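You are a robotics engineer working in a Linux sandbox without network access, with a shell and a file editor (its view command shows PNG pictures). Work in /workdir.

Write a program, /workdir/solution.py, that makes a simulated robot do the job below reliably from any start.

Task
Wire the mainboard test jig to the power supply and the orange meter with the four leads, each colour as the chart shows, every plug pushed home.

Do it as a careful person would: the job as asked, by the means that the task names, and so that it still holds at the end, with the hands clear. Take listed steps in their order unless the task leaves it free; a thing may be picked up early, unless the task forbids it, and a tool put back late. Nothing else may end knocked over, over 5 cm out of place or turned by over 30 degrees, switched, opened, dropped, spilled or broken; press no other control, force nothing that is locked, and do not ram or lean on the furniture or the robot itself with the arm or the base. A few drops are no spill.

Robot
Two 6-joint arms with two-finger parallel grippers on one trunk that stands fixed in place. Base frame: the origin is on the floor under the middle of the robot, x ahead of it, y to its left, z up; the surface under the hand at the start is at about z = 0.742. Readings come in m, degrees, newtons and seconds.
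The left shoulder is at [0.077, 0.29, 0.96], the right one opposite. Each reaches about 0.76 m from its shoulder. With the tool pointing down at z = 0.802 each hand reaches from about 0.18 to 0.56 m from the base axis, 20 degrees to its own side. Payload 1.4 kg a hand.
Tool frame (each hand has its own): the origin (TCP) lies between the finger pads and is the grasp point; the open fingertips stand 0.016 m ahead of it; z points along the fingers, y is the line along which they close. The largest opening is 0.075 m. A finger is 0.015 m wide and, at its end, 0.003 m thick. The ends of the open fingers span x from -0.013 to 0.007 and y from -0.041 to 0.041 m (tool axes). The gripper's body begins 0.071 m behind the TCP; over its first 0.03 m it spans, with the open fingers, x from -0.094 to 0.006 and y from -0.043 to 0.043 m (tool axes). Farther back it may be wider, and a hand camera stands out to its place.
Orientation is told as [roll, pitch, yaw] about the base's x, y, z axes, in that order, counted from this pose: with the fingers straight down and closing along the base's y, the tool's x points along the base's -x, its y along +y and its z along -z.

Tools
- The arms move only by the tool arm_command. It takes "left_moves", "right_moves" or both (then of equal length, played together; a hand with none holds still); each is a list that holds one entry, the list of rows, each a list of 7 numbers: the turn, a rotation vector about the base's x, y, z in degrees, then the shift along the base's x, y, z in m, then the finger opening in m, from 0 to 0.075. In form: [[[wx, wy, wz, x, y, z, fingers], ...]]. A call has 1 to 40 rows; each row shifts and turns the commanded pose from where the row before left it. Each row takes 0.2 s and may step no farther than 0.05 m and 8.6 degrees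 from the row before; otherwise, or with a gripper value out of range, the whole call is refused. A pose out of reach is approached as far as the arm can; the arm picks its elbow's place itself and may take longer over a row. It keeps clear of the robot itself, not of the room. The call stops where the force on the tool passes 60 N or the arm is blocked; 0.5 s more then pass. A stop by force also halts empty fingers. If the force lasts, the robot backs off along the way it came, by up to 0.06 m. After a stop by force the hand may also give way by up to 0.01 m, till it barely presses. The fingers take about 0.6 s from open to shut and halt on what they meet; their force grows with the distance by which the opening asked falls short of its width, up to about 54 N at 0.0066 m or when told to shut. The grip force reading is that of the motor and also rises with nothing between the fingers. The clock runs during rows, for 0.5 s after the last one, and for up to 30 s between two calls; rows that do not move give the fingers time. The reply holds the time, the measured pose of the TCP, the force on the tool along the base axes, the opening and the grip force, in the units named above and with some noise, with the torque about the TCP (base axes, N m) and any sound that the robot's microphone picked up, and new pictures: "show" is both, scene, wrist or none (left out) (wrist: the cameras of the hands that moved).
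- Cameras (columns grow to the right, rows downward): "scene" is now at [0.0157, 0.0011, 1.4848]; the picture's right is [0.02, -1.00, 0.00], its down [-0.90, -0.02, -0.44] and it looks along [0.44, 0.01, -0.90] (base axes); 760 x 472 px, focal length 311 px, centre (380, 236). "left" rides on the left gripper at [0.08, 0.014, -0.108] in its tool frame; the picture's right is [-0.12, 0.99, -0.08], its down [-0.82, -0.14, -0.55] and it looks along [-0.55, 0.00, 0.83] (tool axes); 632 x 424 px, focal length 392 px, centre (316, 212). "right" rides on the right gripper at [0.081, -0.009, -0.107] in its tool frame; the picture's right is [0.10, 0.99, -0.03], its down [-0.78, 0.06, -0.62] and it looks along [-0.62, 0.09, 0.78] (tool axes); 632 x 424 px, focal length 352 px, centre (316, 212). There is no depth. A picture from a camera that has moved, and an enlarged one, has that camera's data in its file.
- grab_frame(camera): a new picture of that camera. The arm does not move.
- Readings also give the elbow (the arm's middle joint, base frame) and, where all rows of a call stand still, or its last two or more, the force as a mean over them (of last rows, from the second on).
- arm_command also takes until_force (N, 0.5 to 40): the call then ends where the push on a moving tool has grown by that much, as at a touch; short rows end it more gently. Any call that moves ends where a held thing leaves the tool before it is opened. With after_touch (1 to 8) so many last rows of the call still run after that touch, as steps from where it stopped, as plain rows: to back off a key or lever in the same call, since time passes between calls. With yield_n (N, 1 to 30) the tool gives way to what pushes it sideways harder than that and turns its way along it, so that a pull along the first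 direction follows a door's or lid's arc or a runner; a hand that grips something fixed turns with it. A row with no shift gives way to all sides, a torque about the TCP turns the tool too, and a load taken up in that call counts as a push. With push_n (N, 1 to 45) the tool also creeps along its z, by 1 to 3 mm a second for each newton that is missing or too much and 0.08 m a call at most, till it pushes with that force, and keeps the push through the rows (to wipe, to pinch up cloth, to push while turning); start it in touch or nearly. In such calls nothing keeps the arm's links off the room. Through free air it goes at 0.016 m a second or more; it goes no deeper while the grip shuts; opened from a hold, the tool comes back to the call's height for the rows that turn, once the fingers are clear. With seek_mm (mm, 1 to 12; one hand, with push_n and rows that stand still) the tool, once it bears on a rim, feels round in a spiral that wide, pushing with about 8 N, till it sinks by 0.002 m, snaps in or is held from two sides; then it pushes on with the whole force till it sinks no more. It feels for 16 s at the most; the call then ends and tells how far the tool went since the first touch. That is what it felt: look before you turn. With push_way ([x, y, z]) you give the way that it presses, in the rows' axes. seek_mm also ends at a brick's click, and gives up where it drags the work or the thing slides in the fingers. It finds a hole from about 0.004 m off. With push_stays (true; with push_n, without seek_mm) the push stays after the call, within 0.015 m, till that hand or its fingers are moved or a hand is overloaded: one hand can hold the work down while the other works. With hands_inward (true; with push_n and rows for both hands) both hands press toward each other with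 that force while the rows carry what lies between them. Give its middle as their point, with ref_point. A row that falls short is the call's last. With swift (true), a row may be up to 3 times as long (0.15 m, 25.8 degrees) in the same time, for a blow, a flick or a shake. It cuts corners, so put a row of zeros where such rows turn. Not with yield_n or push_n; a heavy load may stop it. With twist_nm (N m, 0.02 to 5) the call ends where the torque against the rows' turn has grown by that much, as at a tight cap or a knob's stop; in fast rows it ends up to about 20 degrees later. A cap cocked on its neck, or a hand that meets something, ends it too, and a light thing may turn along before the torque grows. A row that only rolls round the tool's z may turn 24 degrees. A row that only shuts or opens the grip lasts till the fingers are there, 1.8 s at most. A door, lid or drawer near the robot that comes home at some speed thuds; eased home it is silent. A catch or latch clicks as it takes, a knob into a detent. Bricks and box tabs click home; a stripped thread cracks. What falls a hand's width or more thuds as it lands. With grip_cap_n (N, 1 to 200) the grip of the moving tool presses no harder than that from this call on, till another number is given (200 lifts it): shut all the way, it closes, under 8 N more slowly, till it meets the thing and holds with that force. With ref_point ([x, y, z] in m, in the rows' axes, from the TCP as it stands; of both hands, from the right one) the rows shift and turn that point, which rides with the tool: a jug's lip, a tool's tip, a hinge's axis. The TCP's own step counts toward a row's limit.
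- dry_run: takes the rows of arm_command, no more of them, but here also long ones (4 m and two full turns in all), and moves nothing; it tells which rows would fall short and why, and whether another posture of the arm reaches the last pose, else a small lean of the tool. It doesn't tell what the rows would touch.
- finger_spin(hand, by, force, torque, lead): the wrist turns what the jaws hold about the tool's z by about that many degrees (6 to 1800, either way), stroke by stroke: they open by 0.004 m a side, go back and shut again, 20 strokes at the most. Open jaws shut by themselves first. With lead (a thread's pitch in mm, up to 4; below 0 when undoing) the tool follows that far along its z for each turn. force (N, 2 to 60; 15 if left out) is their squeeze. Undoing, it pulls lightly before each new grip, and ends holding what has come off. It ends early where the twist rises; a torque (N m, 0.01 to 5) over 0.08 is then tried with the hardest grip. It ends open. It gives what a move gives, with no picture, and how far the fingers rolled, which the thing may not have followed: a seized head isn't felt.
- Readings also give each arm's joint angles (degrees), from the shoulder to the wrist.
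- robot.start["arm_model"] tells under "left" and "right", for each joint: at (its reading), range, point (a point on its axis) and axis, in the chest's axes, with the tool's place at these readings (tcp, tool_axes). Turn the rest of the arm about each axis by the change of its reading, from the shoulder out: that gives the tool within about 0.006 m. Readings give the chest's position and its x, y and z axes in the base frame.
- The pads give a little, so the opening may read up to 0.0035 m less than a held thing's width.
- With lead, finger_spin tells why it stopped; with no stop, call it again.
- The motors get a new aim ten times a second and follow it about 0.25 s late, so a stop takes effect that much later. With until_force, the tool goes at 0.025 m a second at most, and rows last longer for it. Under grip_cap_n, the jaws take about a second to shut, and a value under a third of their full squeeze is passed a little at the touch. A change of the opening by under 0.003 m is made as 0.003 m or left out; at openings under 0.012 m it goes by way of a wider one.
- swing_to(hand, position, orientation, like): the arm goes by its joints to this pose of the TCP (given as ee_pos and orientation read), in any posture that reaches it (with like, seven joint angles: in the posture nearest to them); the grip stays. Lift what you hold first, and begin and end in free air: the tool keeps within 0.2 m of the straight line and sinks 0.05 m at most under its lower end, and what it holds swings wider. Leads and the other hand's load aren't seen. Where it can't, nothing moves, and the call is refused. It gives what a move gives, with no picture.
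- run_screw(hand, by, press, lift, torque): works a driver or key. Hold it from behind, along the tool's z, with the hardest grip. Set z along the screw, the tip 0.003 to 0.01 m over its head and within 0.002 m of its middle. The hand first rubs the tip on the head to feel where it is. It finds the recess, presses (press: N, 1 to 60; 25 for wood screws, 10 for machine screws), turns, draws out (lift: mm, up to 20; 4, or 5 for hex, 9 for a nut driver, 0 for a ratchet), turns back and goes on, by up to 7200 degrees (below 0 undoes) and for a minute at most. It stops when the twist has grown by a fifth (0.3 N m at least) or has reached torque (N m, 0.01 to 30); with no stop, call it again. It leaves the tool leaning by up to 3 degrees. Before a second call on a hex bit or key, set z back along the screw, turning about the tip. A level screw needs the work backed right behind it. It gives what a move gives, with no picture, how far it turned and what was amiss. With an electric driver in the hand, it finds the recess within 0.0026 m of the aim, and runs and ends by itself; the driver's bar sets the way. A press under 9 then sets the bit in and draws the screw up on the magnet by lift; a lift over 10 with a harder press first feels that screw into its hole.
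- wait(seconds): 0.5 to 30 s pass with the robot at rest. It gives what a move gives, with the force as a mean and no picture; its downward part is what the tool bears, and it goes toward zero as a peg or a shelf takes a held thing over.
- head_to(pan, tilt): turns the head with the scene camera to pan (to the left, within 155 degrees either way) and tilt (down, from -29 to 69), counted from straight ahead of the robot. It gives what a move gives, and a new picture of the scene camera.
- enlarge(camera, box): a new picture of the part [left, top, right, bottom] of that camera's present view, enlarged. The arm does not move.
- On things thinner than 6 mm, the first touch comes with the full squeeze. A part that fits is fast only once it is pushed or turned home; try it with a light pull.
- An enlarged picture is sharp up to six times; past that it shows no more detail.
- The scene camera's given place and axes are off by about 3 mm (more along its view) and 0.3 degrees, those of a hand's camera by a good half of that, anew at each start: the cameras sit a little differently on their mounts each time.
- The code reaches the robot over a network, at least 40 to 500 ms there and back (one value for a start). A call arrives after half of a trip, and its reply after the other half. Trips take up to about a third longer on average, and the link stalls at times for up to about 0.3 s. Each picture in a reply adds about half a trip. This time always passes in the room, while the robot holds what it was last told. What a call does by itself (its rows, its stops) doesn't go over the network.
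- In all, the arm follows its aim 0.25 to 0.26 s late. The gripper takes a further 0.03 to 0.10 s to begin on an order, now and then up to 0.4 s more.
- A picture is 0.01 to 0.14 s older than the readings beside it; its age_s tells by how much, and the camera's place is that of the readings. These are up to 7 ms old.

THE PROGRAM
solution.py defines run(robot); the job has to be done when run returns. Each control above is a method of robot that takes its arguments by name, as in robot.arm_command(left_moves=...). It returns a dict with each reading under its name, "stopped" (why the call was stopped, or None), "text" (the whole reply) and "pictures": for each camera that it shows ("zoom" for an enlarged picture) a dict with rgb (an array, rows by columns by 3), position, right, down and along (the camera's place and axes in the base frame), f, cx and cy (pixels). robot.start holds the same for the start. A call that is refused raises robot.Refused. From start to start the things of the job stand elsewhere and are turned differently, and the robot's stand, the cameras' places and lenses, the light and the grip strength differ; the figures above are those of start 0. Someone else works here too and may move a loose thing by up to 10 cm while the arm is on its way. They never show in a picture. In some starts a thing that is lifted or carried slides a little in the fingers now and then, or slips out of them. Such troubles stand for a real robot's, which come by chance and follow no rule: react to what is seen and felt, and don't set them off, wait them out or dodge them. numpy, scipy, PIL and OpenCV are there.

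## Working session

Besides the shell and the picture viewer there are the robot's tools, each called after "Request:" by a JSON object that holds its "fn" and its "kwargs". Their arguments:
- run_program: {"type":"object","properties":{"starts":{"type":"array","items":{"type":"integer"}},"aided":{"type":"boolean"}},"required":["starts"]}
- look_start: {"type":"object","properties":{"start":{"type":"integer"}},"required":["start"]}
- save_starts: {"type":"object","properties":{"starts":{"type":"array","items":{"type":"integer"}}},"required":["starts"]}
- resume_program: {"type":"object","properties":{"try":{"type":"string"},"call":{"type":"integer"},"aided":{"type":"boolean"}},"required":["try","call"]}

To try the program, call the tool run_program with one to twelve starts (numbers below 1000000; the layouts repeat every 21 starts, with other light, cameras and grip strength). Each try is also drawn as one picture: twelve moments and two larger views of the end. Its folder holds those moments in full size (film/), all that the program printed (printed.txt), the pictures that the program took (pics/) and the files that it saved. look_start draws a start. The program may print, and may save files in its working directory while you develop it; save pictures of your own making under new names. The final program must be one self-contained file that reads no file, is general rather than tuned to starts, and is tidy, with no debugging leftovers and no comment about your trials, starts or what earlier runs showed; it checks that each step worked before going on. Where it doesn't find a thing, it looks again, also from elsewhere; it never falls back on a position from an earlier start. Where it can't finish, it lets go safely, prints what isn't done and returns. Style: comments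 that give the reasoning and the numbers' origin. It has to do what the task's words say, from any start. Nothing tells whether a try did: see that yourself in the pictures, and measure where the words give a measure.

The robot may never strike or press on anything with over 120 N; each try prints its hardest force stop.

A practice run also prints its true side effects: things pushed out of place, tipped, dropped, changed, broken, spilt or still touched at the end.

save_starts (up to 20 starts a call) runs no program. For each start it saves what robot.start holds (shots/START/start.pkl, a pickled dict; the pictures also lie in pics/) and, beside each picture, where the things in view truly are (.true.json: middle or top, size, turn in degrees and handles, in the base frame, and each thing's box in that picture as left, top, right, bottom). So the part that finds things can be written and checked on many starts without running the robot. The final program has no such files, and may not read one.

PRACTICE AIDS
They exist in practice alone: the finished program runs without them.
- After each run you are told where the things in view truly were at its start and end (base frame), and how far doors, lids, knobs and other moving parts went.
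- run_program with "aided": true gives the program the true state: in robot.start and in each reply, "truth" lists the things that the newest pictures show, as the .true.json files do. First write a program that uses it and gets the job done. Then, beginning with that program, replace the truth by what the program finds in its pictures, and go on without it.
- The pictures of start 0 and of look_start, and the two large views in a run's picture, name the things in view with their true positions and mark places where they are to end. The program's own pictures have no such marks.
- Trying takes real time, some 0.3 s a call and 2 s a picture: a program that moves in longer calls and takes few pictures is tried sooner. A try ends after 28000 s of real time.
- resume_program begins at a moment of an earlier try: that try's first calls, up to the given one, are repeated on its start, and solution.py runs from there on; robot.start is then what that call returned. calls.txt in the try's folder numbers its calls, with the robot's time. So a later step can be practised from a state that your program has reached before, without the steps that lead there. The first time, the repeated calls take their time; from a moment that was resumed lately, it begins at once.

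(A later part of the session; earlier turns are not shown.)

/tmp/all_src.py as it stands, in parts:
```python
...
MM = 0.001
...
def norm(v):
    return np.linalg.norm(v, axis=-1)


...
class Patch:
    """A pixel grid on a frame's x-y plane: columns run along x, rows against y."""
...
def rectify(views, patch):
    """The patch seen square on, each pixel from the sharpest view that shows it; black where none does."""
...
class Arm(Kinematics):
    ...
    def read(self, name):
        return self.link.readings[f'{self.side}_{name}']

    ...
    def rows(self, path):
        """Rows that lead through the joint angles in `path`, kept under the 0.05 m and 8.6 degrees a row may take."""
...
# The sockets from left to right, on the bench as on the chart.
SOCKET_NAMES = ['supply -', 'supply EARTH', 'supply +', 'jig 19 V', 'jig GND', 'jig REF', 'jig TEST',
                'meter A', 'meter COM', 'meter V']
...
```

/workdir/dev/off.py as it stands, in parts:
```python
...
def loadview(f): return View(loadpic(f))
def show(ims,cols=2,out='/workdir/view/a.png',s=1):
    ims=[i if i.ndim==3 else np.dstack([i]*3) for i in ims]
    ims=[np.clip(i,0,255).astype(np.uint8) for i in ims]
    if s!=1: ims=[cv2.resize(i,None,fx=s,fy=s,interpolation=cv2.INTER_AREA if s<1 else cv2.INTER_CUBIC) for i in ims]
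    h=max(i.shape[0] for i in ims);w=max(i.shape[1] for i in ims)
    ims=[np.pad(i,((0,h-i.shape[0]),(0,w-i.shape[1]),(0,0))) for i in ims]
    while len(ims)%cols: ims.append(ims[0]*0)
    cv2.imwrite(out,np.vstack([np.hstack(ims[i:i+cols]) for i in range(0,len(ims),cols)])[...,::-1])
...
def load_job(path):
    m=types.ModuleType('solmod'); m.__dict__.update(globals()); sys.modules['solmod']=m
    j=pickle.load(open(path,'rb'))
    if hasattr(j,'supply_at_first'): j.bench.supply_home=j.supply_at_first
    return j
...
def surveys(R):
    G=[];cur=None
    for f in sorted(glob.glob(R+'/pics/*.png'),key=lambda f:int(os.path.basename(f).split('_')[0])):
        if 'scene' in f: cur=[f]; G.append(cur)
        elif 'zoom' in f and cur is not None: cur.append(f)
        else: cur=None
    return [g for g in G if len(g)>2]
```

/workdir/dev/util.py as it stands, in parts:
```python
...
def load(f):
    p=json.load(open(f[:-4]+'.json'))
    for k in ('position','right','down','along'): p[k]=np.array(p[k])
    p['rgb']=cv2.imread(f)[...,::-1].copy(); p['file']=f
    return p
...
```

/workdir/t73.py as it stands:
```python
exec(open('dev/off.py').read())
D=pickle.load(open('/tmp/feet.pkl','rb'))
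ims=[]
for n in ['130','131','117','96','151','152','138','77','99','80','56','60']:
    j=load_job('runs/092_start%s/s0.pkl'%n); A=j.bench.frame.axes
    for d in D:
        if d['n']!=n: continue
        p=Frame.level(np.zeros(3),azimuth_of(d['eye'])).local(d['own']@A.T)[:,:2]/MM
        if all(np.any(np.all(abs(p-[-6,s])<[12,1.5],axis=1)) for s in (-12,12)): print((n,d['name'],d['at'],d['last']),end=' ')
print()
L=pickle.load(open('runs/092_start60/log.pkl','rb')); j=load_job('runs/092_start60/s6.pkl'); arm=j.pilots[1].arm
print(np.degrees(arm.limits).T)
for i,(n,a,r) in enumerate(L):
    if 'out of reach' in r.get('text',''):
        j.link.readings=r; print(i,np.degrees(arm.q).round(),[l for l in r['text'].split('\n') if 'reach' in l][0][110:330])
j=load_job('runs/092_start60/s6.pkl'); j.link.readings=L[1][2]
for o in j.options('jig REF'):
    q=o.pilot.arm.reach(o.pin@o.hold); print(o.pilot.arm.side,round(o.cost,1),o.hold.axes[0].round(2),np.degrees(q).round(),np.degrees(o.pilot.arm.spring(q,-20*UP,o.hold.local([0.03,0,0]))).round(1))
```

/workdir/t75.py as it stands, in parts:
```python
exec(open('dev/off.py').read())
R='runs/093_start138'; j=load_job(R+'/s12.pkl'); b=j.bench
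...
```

View /workdir/view/a.png

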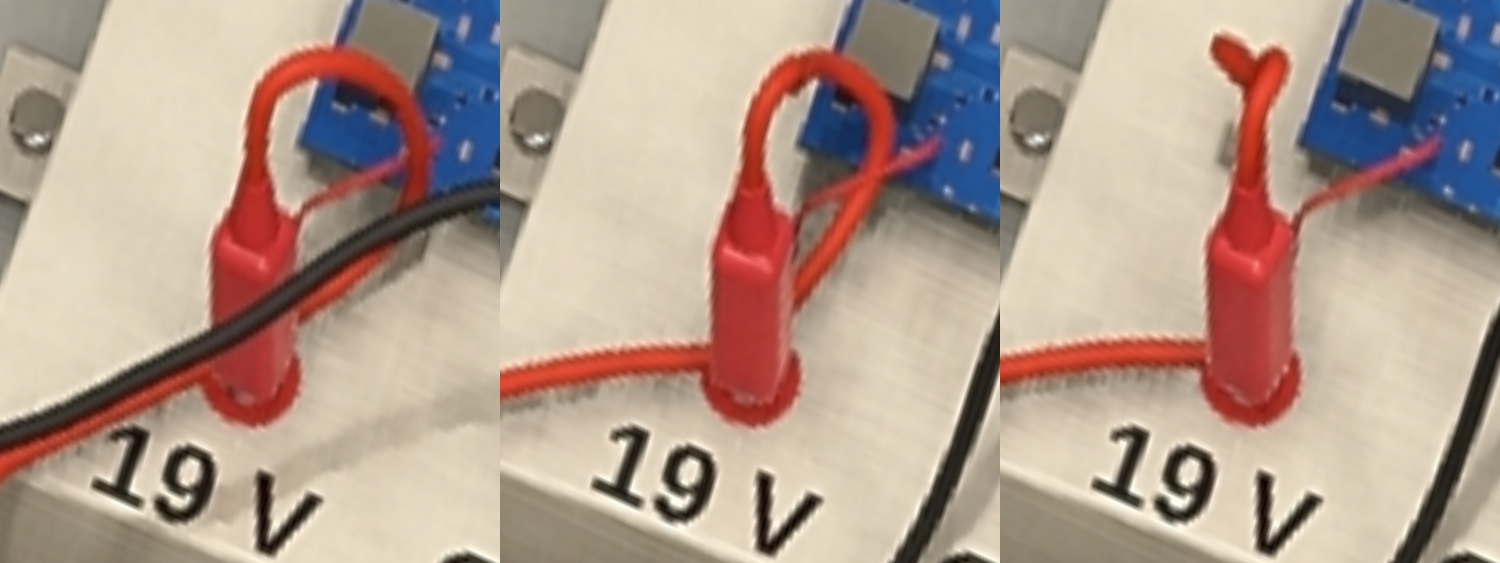

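View /workdir/runs/093_start138/film.png

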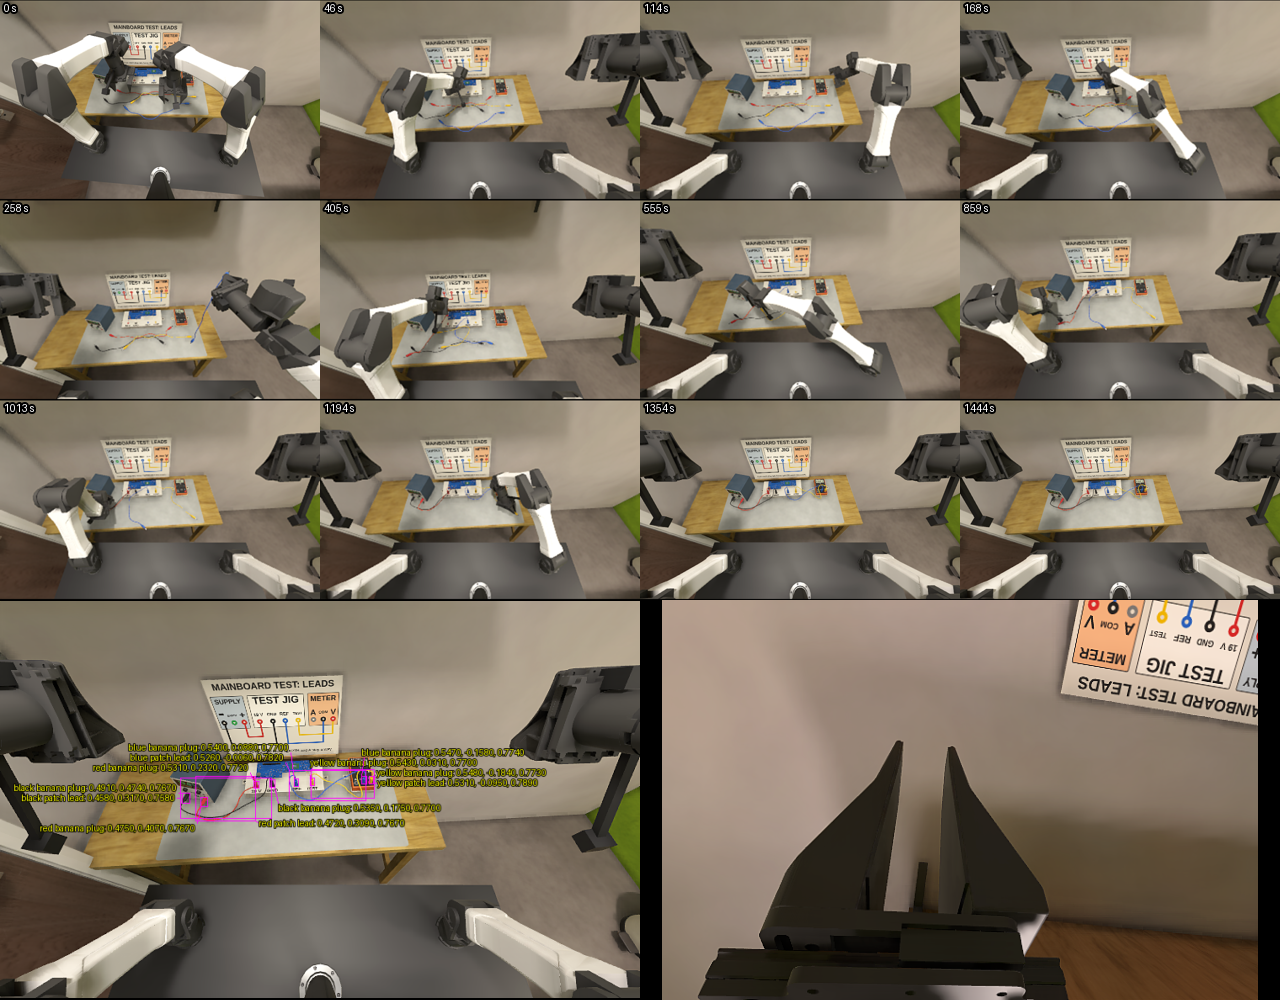

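```bash
cd /workdir; grep -v "^    \|^   task" runs/092_start138/printed.txt | cut -c1-130 | grep -v "^ *$" | grep "KEPT\|^jig\|^supply\|^meter\|heard\|stage"; cat > t76.py <<'EOF'
exec(open('dev/off.py').read())
ims=[]
for n in sys.argv[1:]:
    R='runs/'+n; j=load_job(sorted(glob.glob(R+'/s*.pkl'))[0]); b=j.bench
    for g in surveys(R)[3:]:
        V=[loadview(f) for f in g]
        panel=b.sockets['jig 19 V'].panel
        im=np.uint8(np.clip(rectify(V,Patch(panel,(-0.26,0.1),(-0.22,0.08),1*MM)),0,255)).copy()
        cv2.putText(im,os.path.basename(g[0])[:3],(5,20),0,0.6,(255,0,255),2); ims.append(im)
show(ims,4)
EOF
python3 t76.py 092_start138
```

```text
KEPT s0 at call 98 t 0 cpu 27
jig REF blue [ 0.27 -0.17] ('right', 0.4, array([0.87, 0.  , 0.48]))
  [155] heard snap stopped None
KEPT s1 at call 168 t 0 cpu 46
jig 19 V red [-0.21 -0.08] ('left', 0.0, array([0.87, 0.  , 0.48]))
  [224] heard snap stopped None
KEPT s2 at call 237 t 0 cpu 61
jig TEST yellow [-0.11 -0.16] None
  stage left 5.03 0 [-0.115 -0.163 -0.14  -0.123] 102 42
KEPT s3 at call 274 t 0 cpu 72
jig TEST yellow [-0.14 -0.12] ('right', 0.2, array([-0.64,  0.  ,  0.77]))
  [326] heard snap stopped None
KEPT s4 at call 339 t 0 cpu 83
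jig GND black [-0.31 -0.16] ('left', 0.2, array([-0.64,  0.  ,  0.77]))
  [396] heard snap stopped None
KEPT s5 at call 409 t 0 cpu 93
supply - black [-0.34 -0.14] None
  stage left 2.56 0 [-0.337 -0.137 -0.37  -0.116] 101 41
KEPT s6 at call 447 t 0 cpu 101
supply - black [-0.38 -0.12] ('left', 0.0, array([-0.64,  0.  ,  0.77]))
  [497] heard snap stopped None
KEPT s7 at call 510 t 0 cpu 109
supply + red [-0.27 -0.21] ('left', 0.3, array([-0.77,  0.  ,  0.64]))
  [562] heard snap stopped None
KEPT s8 at call 575 t 0 cpu 116
meter COM blue [ 0.01 -0.25] ('left', 0.3, array([0.87, 0.  , 0.48]))
  [631] heard snap stopped None
KEPT s9 at call 644 t 0 cpu 122
meter V yellow [ 0.34 -0.21] ('right', 0.0, array([0.87, 0.  , 0.48]))
  [693] heard snap stopped None
KEPT s10 at call 706 t 0 cpu 128
```

View /workdir/view/a.png

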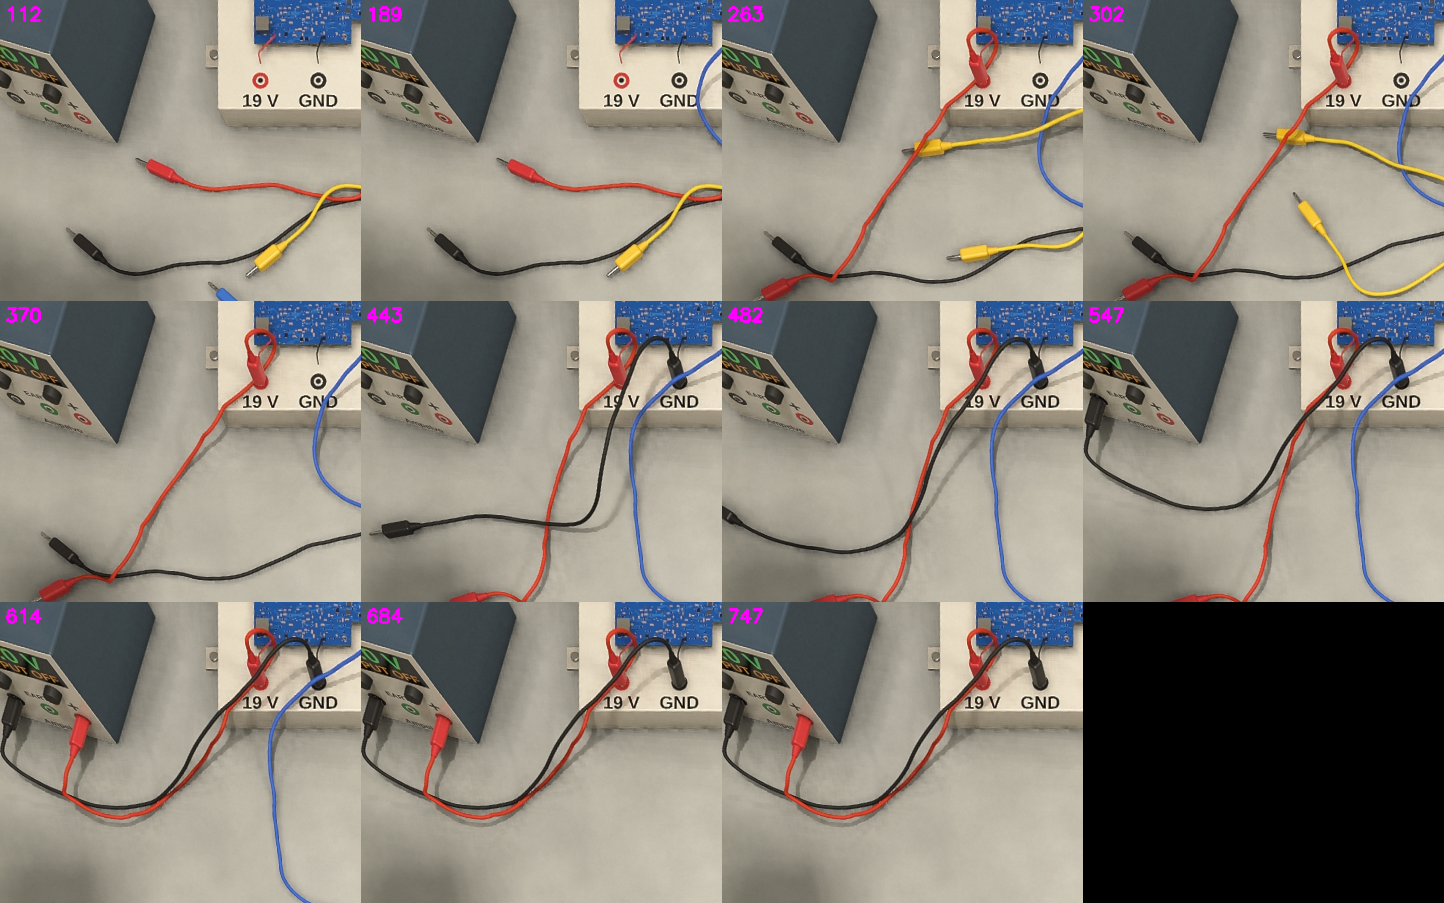

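```bash
cd /workdir && cat src/c_arm.py src/f_plan.py
```

```text
# ---------------------------------------------------------------- moving an arm

class Link:
    """The robot, with its latest readings kept. It counts the plugs that it hears snap in and pop out."""

    def __init__(self, robot):
        self.robot, self.readings, self.snaps, self.pops = robot, robot.start, 0, 0

    def call(self, control, **arguments):
        """Use one of the robot's controls; a refusal becomes a failed step."""
        try:
            reply = getattr(self.robot, control)(**arguments)
        except self.robot.Refused as refusal:
            raise Failed(f'{control} was refused: {refusal}') from refusal
        if 'left_ee_pos' in reply:
            self.readings = reply
        self.snaps += 'snap' in str(reply.get('heard'))
        self.pops += 'pop' in str(reply.get('heard'))
        return reply

    def enlarge(self, camera, whole, points, focal):
        """The camera's view `whole`, and as many enlarged views of that focal length as it takes to show the points."""
        size = np.array(whole.rgb.shape[1::-1])
        span = np.round(size / np.clip(focal / whole.focal, 1, 6))
        pixels = np.clip(whole.pixel(points).reshape(-1, 2), 0, size)
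        counts = np.ceil(np.ptp(pixels, axis=0) / (0.95 * span) + 1e-6)     # the views overlap by 5 %
        views = [whole]
        for index in itertools.product(*map(np.arange, counts)):
            middle = (pixels.min(0) + pixels.max(0)) / 2 + (index - (counts - 1) / 2) * 0.95 * span
            if np.any(np.all(np.abs(pixels - middle) < span / 2, axis=1)):
                corner = np.clip(np.round(middle - span / 2), 0, size - span)
                reply = self.call('enlarge', camera=camera, box=[int(v) for v in np.r_[corner, corner + span]])
                views.append(View(reply['pictures']['zoom']))
        return views


class Arm(Kinematics):
    """One arm with its gripper and camera."""

    # Folded up above its own shoulder, where it neither hides the bench nor meets a wall.
    PARK = np.array([0, -28, 60, 88, 0, 0]) * DEG
    WIDEST = 0.075
    # N m per rad by which a joint is held back from its aim, from the force readings under a push.
    STIFFNESS = np.array([230, 230, 230, 14, 14, 11])

    def __init__(self, link, side):
        super().__init__(link.robot.start, side)
        self.link, self.side = link, side
        self.aim, self.bias, self.opening = self.q, np.zeros(6), self.WIDEST
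        self.mount = self.read_frame().inverse() @ View(link.robot.start['pictures'][side]).frame

    def read(self, name):
        return self.link.readings[f'{self.side}_{name}']

    def read_frame(self):
        """The tool's frame as the motors read it; its orientation is counted from the fingers pointing down."""
        axes = Rotation.from_euler('xyz', self.read('orientation'), degrees=True).as_matrix()
        return Frame(self.read('ee_pos'), axes @ np.diag([-1.0, 1.0, -1.0]))

    @property
    def q(self):
        """The joint angles, worked out from the pose reading, which is finer than their own."""
        frame = self.read_frame()
        return self.angles(frame.axes, frame.origin)

    def frame(self):
        """Where the tool truly is."""
        tool, tcp = self.pose(self.q)
        return Frame(tcp, tool)

    def look(self, points=None, focal=0):
        """The hand camera's view, and enlarged ones of any given points, each with the camera's true place."""
        views = [View(self.link.call('grab_frame', camera=self.side)['pictures'][self.side])]
        camera = views[0].frame = self.frame() @ self.mount
        if points is not None:
            views = self.link.enlarge(self.side, views[0], points, focal)
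        for view in views:
            view.frame = camera
        return views

    def rows(self, path):
        """Rows that lead through the joint angles in `path`, kept under the 0.05 m and 8.6 degrees a row may take."""
        rows = []
        for a, b in zip(path[:-1], path[1:]):
            for count in itertools.count(1):
                _, _, tool, tcp = self.chain(np.linspace(a, b, count + 1))
                turns = np.degrees(rotation_vector(tool[1:] @ np.swapaxes(tool[:-1], 1, 2)))
                shifts = np.diff(tcp, axis=0)
                if norm(turns).max() < 7 and norm(shifts).max() < 0.04:
                    break
            rows += np.c_[turns, shifts, np.full(count, self.opening)].tolist()
        return rows

    def play(self, path):
        """Lead the motors' aim through `path`, and let it stand there for a row."""
        rows = self.rows([self.aim, *path, path[-1]])
        self.aim = path[-1]
        for first in range(0, len(rows), 40):
            reply = self.link.call('arm_command', **{self.side + '_moves': [rows[first:first + 40]]})
            if reply['stopped']:
                # The motors go on pressing, and the force that they read tells where their aim has been left.
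                twist = self.chain(self.q).axes @ self.read('wrist_torque') / self.STIFFNESS
                self.aim = self.q + self.bias - self.spring(self.q, self.read('wrist_force'), np.zeros(3)) - twist
                raise Failed(reply['stopped'])
        if 'would meet the other arm' in reply['text']:
            raise Failed('the other arm is in the way')

    def move(self, path):
        """A move through free air. It counts from where the arm is, so that no error builds up in the aim."""
        self.aim = self.q
        self.play(path)
        self.bias = self.aim - self.q
        if norm(self.chain(self.aim).tcp - self.read('ee_pos')) > 0.08:      # sag and friction explain half of that
            raise Failed(f'the {self.side} arm fell short')

    def reach(self, frame):
        return self.solve(frame.axes, frame.origin)

    def approach(self, frames):
        """Step through poses on a line and learn the bias of the aim that makes up for sag and friction on it."""
        for frame in frames:
            self.press([frame])
            if norm(self.read('wrist_force')) > 30:     # twice what friction makes of the reading
                raise Failed(f'the {self.side} hand met something')
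            self.bias = self.bias + 0.7 * (self.reach(frame) - self.q)      # not all of it: part of the miss is chance

    def spring(self, q, force, at):
        """The joints are springs: aimed this far beyond q, they press with `force` at the tool's point `at`."""
        joints, axes, tool, tcp = self.chain(q)
        return np.cross(axes, tcp + tool @ at - joints) @ force / self.STIFFNESS

    def press(self, frames, force=np.zeros(3), at=np.zeros(3)):
        """After `approach`, lead the tool through poses while it presses with that force."""
        self.play([q + self.bias + self.spring(q, force, at) for q in map(self.reach, frames)])

    def grip(self, opening):
        """Move only the fingers; returns the opening that they have come to."""
        self.opening = opening
        self.play([self.aim])
        return self.read('grip_width')


# ---------------------------------------------------------------- keeping clear

FINGERTIPS = 16 * MM * UP       # in the tool's frame
SELF_GAP = 18 * MM              # the robot stops an arm this far short of its own parts


def hand_shape(opening):
    """Spheres (tool frame) that cover the gripper, measured from its outline in pictures.

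    Their radii include a margin that grows away from the fingertips, as the effect of a wrong lean does."""
    depths = np.array([16, 10, 3, -4, -12, -20, -28, -36, -43, -50]) * MM
    heels = np.interp(-depths, np.array([-16, 33.5, 43.5, 49]) * MM, np.array([-5.5, -54.5, -74.5, -94]) * MM)
    thicknesses = np.interp(-depths, np.array([-16, 3, 20, 35, 50]) * MM, np.array([3, 7, 13, 20, 28]) * MM)
    spheres = [(x, side * (opening / 2 + thickness), z, 0)
               for z, heel, thickness in zip(depths, heels, thicknesses)
               for x in np.linspace(heel, 6 * MM, 2 + int(-heel / 0.016)) for side in (-1, 1)]
    spheres += zip(*grid(np.linspace(-0.094, 0.006, 4), np.linspace(-0.045, 0.045, 4), [-0.055, -0.085], [0]))
    spheres += [(-0.044, 0, z, 0.028) for z in (-0.11, -0.14)]                          # motors
    spheres += [(x, 0, -0.122, 0.002) for x in (0.02, 0.055)]                           # the camera's stalk
    spheres += [(0.087, y, -0.12, 0.008) for y in (-0.009, 0.009)]                      # camera
    spheres = np.array(spheres)
    return spheres[:, :3], spheres[:, 3] + 0.06 * norm(spheres[:, :3] - FINGERTIPS)


def loose_end(hold):
    """How far behind the plug's middle the fingertips are in that hold."""
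    return -hold.world(FINGERTIPS)[0]


class Pilot:
    """Finds and takes ways for one arm that touch nothing."""

    def __init__(self, arm, bench):
        self.arm, self.bench = arm, bench
        self.random = np.random.default_rng(0)
        self.mate = None            # the other arm's pilot
        self.colour = None          # of the lead that is being worked on
        self.hold = None            # the tool's frame within the plug's, while the fingers are shut on that lead

    def parked(self):
        return np.abs(self.arm.q - Arm.PARK).max() < 10 * DEG

    def obstacles(self):
        """Boxes round what the arm must not touch. The room's are measured in pictures and go with the bench."""
        frame, foot = self.bench.frame, self.arm.foot
        plugs = [Box(Frame.level(plug.middle, plug.azimuth), [-0.02, -0.006, -0.006], [0.015, 0.006, 0.006])
                 for plug in self.bench.plugs if plug.score and plug.colour != self.colour]
        return self.bench.devices() + plugs + [
            Box(frame, [-2, -2, -1], [2, 2, 0]),                    # bench top
            Box(frame, [-2, 0.165, 0], [2, 2, 2]),                  # back wall
            Box(frame, [-2, -2, 0], [-0.6, 2, 2]),                  # side wall with the door and its lever
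            Box(frame, [-2, -0.02, 0.56], [2, 2, 2]),               # shelves
            Box(self.bench.chart.frame, [-0.215, 0, -0.1], [0.215, 0.35, 0.005]),
            Box(BASE, BASE_PLATE.low, BASE_PLATE.high + SELF_GAP),
            Box(BASE, [-0.2, -0.07, 0], [0.02, 0.07, 2]),           # mast and head
            Box(Frame.level(foot, 0), [-0.06, -0.06, -0.2], [0.07, 0.06, 0.05])]        # own shoulder

    def spheres(self, q, opening):
        """For each row of joint angles, the centres of spheres that cover the hand, a held pin and the forearm."""
        centres, radii = hand_shape(opening)
        if self.hold:
            centres = np.vstack([centres, self.hold.local([PLUG_LENGTH / 2 + PIN_LENGTH, 0, 0])])
            radii = np.r_[radii, 2 * MM]
        tool, tcp = self.arm.pose(q)
        joints, axes, _, _ = self.arm.chain(q)
        motor = joints[:, 4] - 0.065 * axes[:, 4]       # it stands out along the wrist's yaw axis
        limb = np.stack([*np.linspace(joints[:, 2], joints[:, 3], 6), joints[:, 4], motor], 1)      # 0.1 m thick
        return np.concatenate([tcp[:, None] + centres @ np.swapaxes(tool, 1, 2), limb], 1), np.r_[radii, [0.05] * 8]

    def gaps(self, q, opening):
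        """The gap between the arm and each obstacle. If a held lead's other end is in, its slack counts as one too."""
        centres, radii = self.spheres(q, opening)
        gaps = [(box.distance(centres) - radii).min(1) for box in self.obstacles()]
        if self.hold:
            gaps.append(self.bench.slack(self.colour, self.arm.pose(q)[1]) - loose_end(self.hold))
        if not self.mate.parked():
            gaps.append(self.gap_to_mate(centres, radii) - SELF_GAP)
        return np.array(gaps)

    def clearance(self, q, opening):
        return self.gaps(q, opening).min(0)

    def gap_to_mate(self, centres, radii):
        (others,), sizes = self.mate.spheres(self.mate.arm.q[None], PLUG_WIDTH)
        return np.min([(norm(centres - other) - radii).min(1) - size for other, size in zip(others, sizes)], axis=0)

    def room(self, q, opening):
        """Like `clearance`, but -1 for poses within 3 degrees of a joint's limit."""
        room, reached = np.full(len(q), -1.0), self.arm.slack(q) > 3 * DEG
        if reached.any():
            room[reached] = self.clearance(q[reached], opening)
        return room

    def altitude(self, q):
        """The height of the arm's lowest point over the bench."""
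        centres, radii = self.spheres(q, self.arm.opening)
        return (centres[..., 2] - radii).min(1) - self.bench.height

    def postures(self, points, low, high):
        """Tool axes for an arm that is turned toward each point, drawn from a range of the hand's pitch (180 is
        straight down) and the wrist's yaw and roll, in degrees."""
        pitch, yaw, roll = self.random.uniform(low, high, (len(points), 3)).T * DEG
        return self.arm.chain(np.c_[azimuth_of(points - self.arm.foot), pitch, 0 * yaw, 0 * yaw, yaw, roll]).tool

    def leg(self, start, end, straight):
        """A path on which the tool turns as the joints would turn it, while the TCP may be made to go straight."""
        path = np.linspace(start, end, 3 + int(np.abs(end - start).max() / (4 * DEG)))
        if straight:
            _, _, tool, tcp = self.arm.chain(path)
            path = self.arm.angles(tool, np.linspace(tcp[0], tcp[-1], len(tcp)))
        return path[1:]

    def go(self, goal, margin=0.02):
        """Go straight if that is free, else by way of a point that is sought ever farther from the middle.

        Straight legs drag a lead about the least, but a wrist that is bent far aside cannot always follow them."""
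        arm, start = self.arm, self.arm.q
        ends = np.array([start, goal])
        margin = min(margin, self.clearance(ends, arm.opening).min() - 2 * MM)
        floor = min(ARCH_HEIGHT, *self.altitude(ends)) - 0.02
        for straight, spread in itertools.product([True, False] * 2, np.linspace(0, 1, 150)):
            via = ends.mean(0) + spread * self.random.normal(0, 0.4, 6)
            if straight:
                middle = arm.chain(ends).tcp.mean(0) + spread * self.random.normal([0, 0, 0.1], [0.12, 0.12, 0.06])
                via = arm.angles(arm.chain(via).tool, middle)
            path = np.vstack([self.leg(start, via, straight), self.leg(via, goal, straight)])
            if (np.abs(np.diff(path, axis=0)).max() < 12 * DEG and      # a longer step means that a joint flips
                    arm.slack(path).min() > min(0, arm.slack(start) - DEG) and
                    self.altitude(path).min() > floor and self.clearance(path, arm.opening).min() > margin):
                return arm.move(path)
        raise Failed(f'no free way was found for the {arm.side} arm')

    def shifted(self, q, shift):
        """The pose that lies so far from q, or as much of the way there as there is room for."""
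        tool, tcp = self.arm.pose(q)
        poses = self.arm.solve(tool, tcp + np.outer(np.linspace(0, 1, 10), shift))
        room = self.room(poses, self.arm.opening)
        return poses[np.argmin(np.r_[room[1:] > np.clip(room[0] - 2 * MM, 0, 0.01), False])]

    def hop(self, goal, slant=np.zeros(3)):
        """Go up, over and down: a cable met from above gives way, but one met from the side is dragged along.

        With a `slant`, the way down begins that far from the goal."""
        for end in (self.arm.q, self.shifted(goal, slant)):
            top = self.shifted(end, max(ARCH_HEIGHT - self.altitude(end[None])[0], 0) * UP)
            if min(np.abs(top - self.arm.q).max(), np.abs(top - goal).max()) > 2 * DEG:
                self.go(top)
        self.go(goal)
```

```bash
cd /workdir && cat > t77.py <<'EOF'
exec(open('dev/off.py').read())
D=pickle.load(open('/tmp/feet.pkl','rb')); rows=[]
for n in ['138','117','96']:
    S=[d for d in D if d['n']==n and d['name']=='jig 19 V']
    print(n,[(d['at'],round(d['change'],2)) for d in S])
    rows.append(np.hstack([d['im'] for d in S[:10]]))
show(rows,1,s=1.6)
EOF
python3 t77.py; sed -n '/^jig 19 V/,/KEPT s2/p' runs/092_start138/printed.txt | cut -c1-150; ls runs/092_start138/pics | awk -F_ '$1>195 && $1<262' | grep png; grep -n "PROUD\|reseat\|comb" runs/092_*/printed.txt | cut -c1-120
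```

```text
138 [(263, np.float64(0.02)), (302, np.float64(0.03)), (370, np.float64(0.08)), (443, np.float64(0.16)), (482, np.float64(0.06)), (547, np.float64(0.05)), (614, np.float64(0.15)), (684, np.float64(0.14)), (747, np.float64(0.15))]
117 [(265, np.float64(0.02)), (336, np.float64(0.02)), (375, np.float64(0.03)), (445, np.float64(0.02)), (483, np.float64(0.02)), (545, np.float64(0.02)), (584, np.float64(0.02)), (650, np.float64(0.02)), (729, np.float64(0.02)), (801, np.float64(0.02))]
96 [(449, np.float64(0.03)), (512, np.float64(0.02)), (550, np.float64(0.02)), (594, np.float64(0.02)), (619, np.float64(0.01)), (655, np.float64(0.02)), (715, np.float64(0.02)), (796, np.float64(0.02)), (820, np.float64(0.02)), (858, np.float64(0.02)), (933, np.float64(0.02))]
jig 19 V red [-0.21 -0.08] ('left', 0.0, array([0.87, 0.  , 0.48]))
  touch -4 [-0.3  0.8 -2. ] [-3.2, -0.2, 5.4]
  grip 0.0106 [ 0.5  0.4 -1.9] [-3.7, 0.5, 3.7]
  dangle [-0.04 -0.1   0.72] [0. 0. 0.] [-0.01 -0.05 -0.01] [-29.   7.  23.  57. -27. 102.] 0.05
  dangle [-0.35 -0.19  0.51] [-0.  0.  0.] [ 0.02 -0.04 -0.02] [ 17. -15.  67.  75. -35.  99.] -0.5
  dangle [-0.33 -0.18  0.36] [ 0.  0. -0.] [ 0.01 -0.04 -0.01] [ 14. -12.  86.  77. -31.  96.] -0.77
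  dangle [-0.16 -0.13  0.21] [-0.  0. -0.] [-0.01 -0.04 -0.02] [-17.  10.  97.  69. -35.  88.] -0.83
  ring red 0.83 [-0.6  1.1  0. ] [-0.2  1.1 -0.2]
    press [ -4   0 -10] 0 0 [ -3.5   1.  -10.3] [-2.  0. -1.]
    press [ -2   0 -10] 0 0 [ -1.    0.4 -10.6] [-1.  0. -2.]
    press [  0   0 -10] 0 0 [-1.   0.4 -9.4] [-3. -0. -1.]
    press [  2   0 -10] 0 0 [-0.7  0.3 -7.5] [-3. -0. -2.]
    press [ -0.7   0.  -10. ] 2.5 0 [-0.5  1.3 -8.5] [-1.  1.  2.]
    press [ -0.7   0.  -10. ] 2.5 0 [-0.5  1.3 -8.5] [-1. -0.  2.]
    press [-0.7  0.  -8.6] 2.5 0 [-0.3  0.9 -8.3] [-4.  0. -3.]
    press [-0.7 -0.  -7.2] 2.5 0 [-0.3  0.6 -7.9] [-6.  1. -4.]
    press [-0.7 -0.1 -5.8] 2.5 0 [ 0.1  0.3 -6.9] [-5.  0. -4.]
    press [-0.7 -0.2 -4.4] 2.5 0 [-0.1  0.8 -5.2] [-6. -0. -3.]
    press [-0.7 -0.5 -3. ] 2.5 0 [-0.2  0.1 -4.2] [-6.  0. -5.]
    press [-0.7 -0.6 -1.6] 2.5 0 [ 0.3 -0.9 -2.2] [-2.  1.  0.]
    press [-0.7 -0.1 -0.2] 2.5 0 [ 0.9 -0.2 -1.5] [-2. -1. -1.]
    press [-0.7 -0.1  1.2] 2.5 0 [ 1.8 -0.6 -1. ] [-2. -1. -2.]
    press [-0.7 -0.   2.6] 2.5 0 [ 2.1 -0.6 -0.7] [-2. -0. -0.]
    press [ 2.1 -0.6 -0.7] 4 0 [ 4.6  0.6 -1.4] [-2. -0.  4.]
    rolls -8.0 6.0
    press [ 4.6  0.6 -1.4] 5 0 [ 5.2  0.1 -1.5] [-1. -0.  5.]
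    press [ 5.2  0.6 -1.4] 6.2 0 [ 6.9  0.2 -1.6] [-3.  1.  2.]
    press [ 6.9  0.6 -1.4] 7.1 0 [ 8.2  0.5 -1.9] [-2. -0.  5.]
    press [ 8.2  0.6 -1.4] 8.2 0 [10.7  0.9 -2.5] [-3. -1.  8.]
    press [10.7  0.6 -1.4] 8.5 0 [12.8  0.6 -2.7] [-5. -1.  3.]
    press [12.8  0.6 -1.4] 9 0 [14.1  0.4 -3.3] [-7. -1.  5.]
    press [14.1  0.6 -1.4] 10.2 0 [16.   0.3 -3.6] [-12.   1.  -2.]
    press [16.   0.6 -1.4] 11.4 0 [17.6  0.4 -4. ] [-15.  -1.  -3.]
  [224] heard snap stopped None
    press [17.6  0.6 -1.4] 13 0 [18.7  0.6 -4. ] [-22.  -1. -11.]
    press [18.7  0.6 -1.4] 16.5 1.1 [24.6 -0.6 -8.2] [-24.  -0.  -6.]
    press [17.1 -0.6 -4.1] 1.5 0 [13.3 -1.2 -0. ] [-4. -0. -6.]
["left hand out of reach, approached as far as the arm can: row 1 (row 1: the arm can't take that pose from this posture; short by 0.0 m and 3.0 degre
KEPT s2 at call 237 t 0 cpu 61
214_scene.png
221_left.png
222_zoom.png
runs/092_start131/printed.txt:342:PROUD ['jig TEST']
runs/092_start131/printed.txt:384:PROUD ['jig TEST']
runs/092_start131/printed.txt:385:  comb right 320 15 38 True
runs/092_start131/printed.txt:396:reseat jig TEST right 2.0 [0.87 0.   0.48]
runs/092_start131/printed.txt:397:  reseat 0.0104 [14.2  0.   2.9]
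runs/092_start138/printed.txt:191:PROUD ['jig GND']
runs/092_start138/printed.txt:226:PROUD ['jig GND']
runs/092_start138/printed.txt:261:PROUD ['jig 19 V', 'jig GND']
runs/092_start151/printed.txt:302:PROUD ['jig TEST']
runs/092_start56/printed.txt:256:PROUD ['jig 19 V']
runs/092_start56/printed.txt:265:PROUD ['jig 19 V']
runs/092_start56/printed.txt:306:PROUD ['jig 19 V']
runs/092_start56/printed.txt:314:PROUD ['jig 19 V']
runs/092_start56/printed.txt:395:PROUD ['jig 19 V']
runs/092_start56/printed.txt:396:  comb left 100 0 25 False
runs/092_start56/printed.txt:407:reseat jig 19 V left 1.9 [0.87 0.   0.48]
runs/092_start56/printed.txt:408:  reseat 0.0109 [11.9  0.6  3.4]
runs/092_start77/printed.txt:266:PROUD ['jig 19 V']
runs/092_start77/printed.txt:275:PROUD ['jig 19 V']
runs/092_start77/printed.txt:316:PROUD ['jig 19 V']
runs/092_start77/printed.txt:361:PROUD ['jig 19 V']
runs/092_start77/printed.txt:362:  comb left 100 0 25 False
runs/092_start77/printed.txt:373:reseat jig 19 V left 1.9 [0.87 0.   0.48]
runs/092_start77/printed.txt:374:  reseat 0.0108 [12.5  0.6  2.9]
runs/092_start96/printed.txt:335:PROUD ['jig REF']
runs/092_start96/printed.txt:349:PROUD ['jig REF']
```

View /workdir/view/a.png

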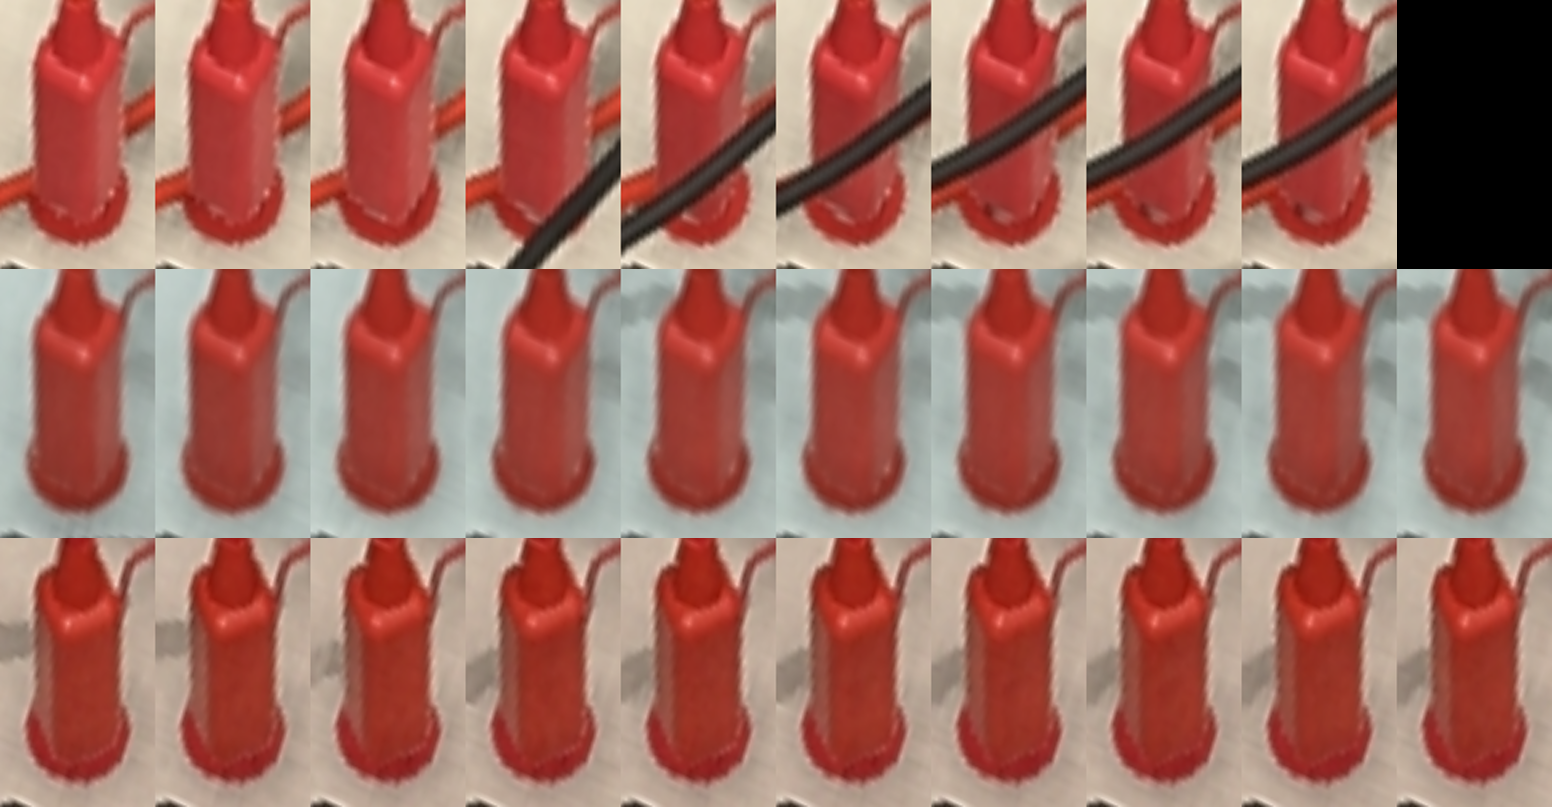

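```bash
cd /workdir && grep -l "reseat" runs/*/printed.txt; for f in $(grep -l "reseat" runs/0[678]*/printed.txt runs/090*/printed.txt); do echo == $f; grep -n "RESUME\|PROUD\|^reseat\|comb\|home\|Not done\|pop" $f | cut -c1-110 | head -12; done; sed -i '/^L=pickle/,$d' t73.py; python3 t73.py; grep -l "heard.*pop" runs/*/printed.txt
```

```text
runs/081_start47/printed.txt
runs/082_start49/printed.txt
runs/083_start49/printed.txt
runs/084_start51/printed.txt
runs/086_start51/printed.txt
runs/087_start51/printed.txt
runs/088_start49/printed.txt
runs/092_start131/printed.txt
runs/092_start56/printed.txt
runs/092_start77/printed.txt
runs/093_start138/printed.txt
== runs/081_start47/printed.txt
1:RESUME (1.2000000000000455, '/workdir/runs/075_start47/s10.pkl', 741)
2:PROUD ['jig TEST']
3:reseat jig TEST left 0.2 [0.87 0.   0.48]
11:All eight plugs are home.
== runs/082_start49/printed.txt
1:RESUME (1.599999999999909, '/workdir/runs/075_start49/s13.pkl', 1150)
2:PROUD ['jig TEST']
3:reseat jig TEST left 0.2 [0.87 0.   0.48]
10:PROUD ['jig TEST']
11:reseat jig TEST right 0.5 [0.87 0.   0.48]
18:All eight plugs are home.
== runs/083_start49/printed.txt
1:RESUME (1.599999999999909, '/workdir/runs/075_start49/s13.pkl', 1150)
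2:PROUD ['jig TEST']
3:reseat jig TEST right 0.5 [0.87 0.   0.48]
16:PROUD ['jig TEST']
17:reseat jig TEST right 0.5 [0.87 0.   0.48]
30:All eight plugs are home.
== runs/084_start51/printed.txt
1:RESUME (1.400000000000091, '/workdir/runs/075_start51/s11.pkl', 888)
2:PROUD ['jig 19 V']
3:reseat jig 19 V left 0.6 [0.87 0.   0.48]
15:All eight plugs are home.
== runs/086_start51/printed.txt
1:RESUME (1.400000000000091, '/workdir/runs/075_start51/s11.pkl', 888)
2:PROUD ['jig 19 V']
3:  comb right 30 0 25 False
13:reseat jig 19 V right 1.0 [-0.64  0.    0.77]
27:All eight plugs are home.
== runs/087_start51/printed.txt
1:RESUME (1.400000000000091, '/workdir/runs/075_start51/s11.pkl', 888)
2:PROUD ['jig 19 V']
3:reseat jig 19 V right 1.0 [-0.64  0.    0.77]
17:All eight plugs are home.
== runs/088_start49/printed.txt
1:RESUME (1.599999999999909, '/workdir/runs/075_start49/s13.pkl', 1150)
2:PROUD ['jig TEST']
3:  comb right 340 0 25 False
14:reseat jig TEST right 1.9 [0.87 0.   0.48]
27:All eight plugs are home.
('138', 'jig 19 V', 263, False) ('138', 'jig 19 V', 302, False) ('138', 'jig 19 V', 370, False) ('138', 'jig 19 V', 443, False) ('138', 'jig 19 V', 614, False) ('138', 'jig 19 V', 684, False) ('138', 'jig 19 V', 747, True) ('99', 'jig GND', 257, False) ('99', 'jig GND', 296, False) ('99', 'jig GND', 368, False) 
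runs/063_start92/printed.txt
runs/080_start36/printed.txt
```

```bash
cd /workdir && cat > t78.py <<'EOF'
exec(open('dev/off.py').read())
D=pickle.load(open('/tmp/feet.pkl','rb'))
print(D[0]['im'].shape)
# rows: 0 = +30 mm (far), 120 = hole; columns: 48 = middle
for n in ['130','131','117','96','151','152','138','77','99','80','56','60']:
  for name in SOCKET_NAMES[3:7]:
    S=[d for d in D if d['n']==n and d['name']==name]; out=[]
    ref=cv2.GaussianBlur(S[0]['im']*1.0,(0,0),1)/S[0]['mat']
    for d in S[1:]:
        im=cv2.GaussianBlur(d['im']*1.0,(0,0),1)/d['mat']
        c=[np.minimum(np.abs(im[12-s:90-s,20:76]-ref[12:90,20:76]).sum(-1),0.3).mean() for s in range(-4,12)]
        out.append('%d'%(np.argmin(c)-4))
    e=S[0]['eye']
    print(n,name,'cot %.2f'%(norm(e[:2])/e[2]),' '.join(out),'| max score %.2f last %.2f'%(max(d['change'] for d in S),S[-1]['change']))
EOF
python3 t78.py
```

```text
(168, 97, 3)
130 jig 19 V cot 0.66 0 3 3 3 3 | max score 0.05 last 0.05
130 jig GND cot 0.66 0 2 1 1 1 1 1 | max score 0.01 last 0.00
130 jig REF cot 0.68 0 1 0 0 0 0 0 0 | max score 0.06 last 0.04
130 jig TEST cot 0.70 1 1 0 1 2 2 | max score 0.08 last 0.08
131 jig 19 V cot 0.71 0 2 1 1 1 1 1 | max score 0.04 last 0.04
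131 jig GND cot 0.69 0 1 1 2 2 -2 -1 -1 -1 -1 -1 -1 -1 | max score 0.01 last 0.01
131 jig REF cot 0.66 0 -1 -1 -1 -1 -2 -1 -1 -1 | max score 0.03 last 0.02
131 jig TEST cot 0.66 0 0 1 1 -1 -1 -1 -1 -1 1 2 1 | max score 0.45 last 0.03
117 jig 19 V cot 0.77 0 0 0 -1 -1 0 1 0 0 | max score 0.03 last 0.02
117 jig GND cot 0.75 0 0 0 0 0 0 | max score 0.01 last 0.01
117 jig REF cot 0.72 2 2 2 2 2 2 2 2 2 2 | max score 0.03 last 0.01
117 jig TEST cot 0.72 0 0 0 0 0 0 1 1 | max score 0.02 last 0.01
96 jig 19 V cot 0.76 1 1 1 1 2 1 2 2 1 2 | max score 0.03 last 0.02
96 jig GND cot 0.74 0 3 1 2 1 1 2 1 1 1 1 1 | max score 0.01 last 0.01
96 jig REF cot 0.71 0 1 0 1 1 1 1 1 1 1 1 1 -1 5 | max score 1.37 last 0.01
96 jig TEST cot 0.71 0 0 1 1 1 1 1 1 1 3 3 2 3 | max score 0.04 last 0.01
151 jig 19 V cot 0.67 0 2 1 2 1 1 2 | max score 0.05 last 0.04
151 jig GND cot 0.67 -1 -2 -2 -3 -3 -3 -3 -3 | max score 0.49 last 0.49
151 jig REF cot 0.68 0 0 -3 -1 -1 0 0 0 0 | max score 0.06 last 0.05
151 jig TEST cot 0.70 0 0 0 2 1 2 | max score 0.61 last 0.01
152 jig 19 V cot 0.72 0 1 1 1 | max score 0.03 last 0.01
152 jig GND cot 0.69 1 1 1 1 1 0 0 0 0 | max score 0.01 last 0.01
152 jig REF cot 0.67 1 1 0 0 0 1 0 0 | max score 0.05 last 0.05
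152 jig TEST cot 0.67 0 0 0 0 1 1 | max score 0.06 last 0.03
138 jig 19 V cot 0.77 0 0 1 1 2 5 5 5 | max score 0.16 last 0.15
138 jig GND cot 0.75 1 1 1 1 1 | max score 0.14 last 0.00
138 jig REF cot 0.72 0 1 1 1 1 1 1 1 1 | max score 0.02 last 0.01
138 jig TEST cot 0.72 1 1 1 0 2 3 | max score 0.04 last 0.04
77 jig 19 V cot 0.82 1 1 1 1 1 1 2 | max score 0.25 last 0.02
77 jig GND cot 0.79 1 1 1 1 1 1 | max score 0.01 last 0.01
77 jig REF cot 0.76 0 1 3 3 3 3 3 3 3 | max score 0.03 last 0.02
77 jig TEST cot 0.76 -2 -3 -3 -2 -2 -2 -2 -2 -1 -1 -1 | max score 0.04 last 0.02
99 jig 19 V cot 0.85 -4 -4 -4 -4 -4 -4 -4 | max score 0.04 last 0.02
99 jig GND cot 0.82 0 -1 0 0 0 0 0 0 0 0 | max score 0.01 last 0.01
99 jig REF cot 0.80 1 1 0 1 1 1 1 3 3 3 3 | max score 0.03 last 0.03
99 jig TEST cot 0.79 0 0 0 0 0 0 0 0 | max score 0.08 last 0.05
80 jig 19 V cot 0.65 0 0 2 3 3 -3 2 4 4 3 4 4 | max score 0.04 last 0.01
80 jig GND cot 0.64 1 1 1 1 1 1 1 | max score 0.01 last 0.00
80 jig REF cot 0.66 0 0 0 0 0 0 1 2 4 4 | max score 0.06 last 0.06
80 jig TEST cot 0.68 1 -1 0 0 0 1 1 1 1 1 2 1 2 | max score 0.78 last 0.03
56 jig 19 V cot 0.81 0 1 1 1 1 1 2 | max score 0.38 last 0.02
56 jig GND cot 0.79 1 1 1 1 1 1 1 1 0 | max score 0.01 last 0.01
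56 jig REF cot 0.76 0 1 1 1 1 1 1 1 1 1 1 | max score 0.01 last 0.01
56 jig TEST cot 0.75 0 0 0 0 0 0 0 0 0 0 0 1 1 | max score 0.04 last 0.01
60 jig 19 V cot 0.79 0 0 0 0 0 1 1 1 1 1 1 1 | max score 0.04 last 0.03
60 jig GND cot 0.78 0 0 0 0 0 2 1 2 2 2 | max score 0.11 last 0.01
60 jig REF cot 0.77 0 0 0 3 3 | max score 0.10 last 0.10
60 jig TEST cot 0.78 0 1 1 1 1 1 1 2 1 2 2 | max score 0.04 last 0.03
```

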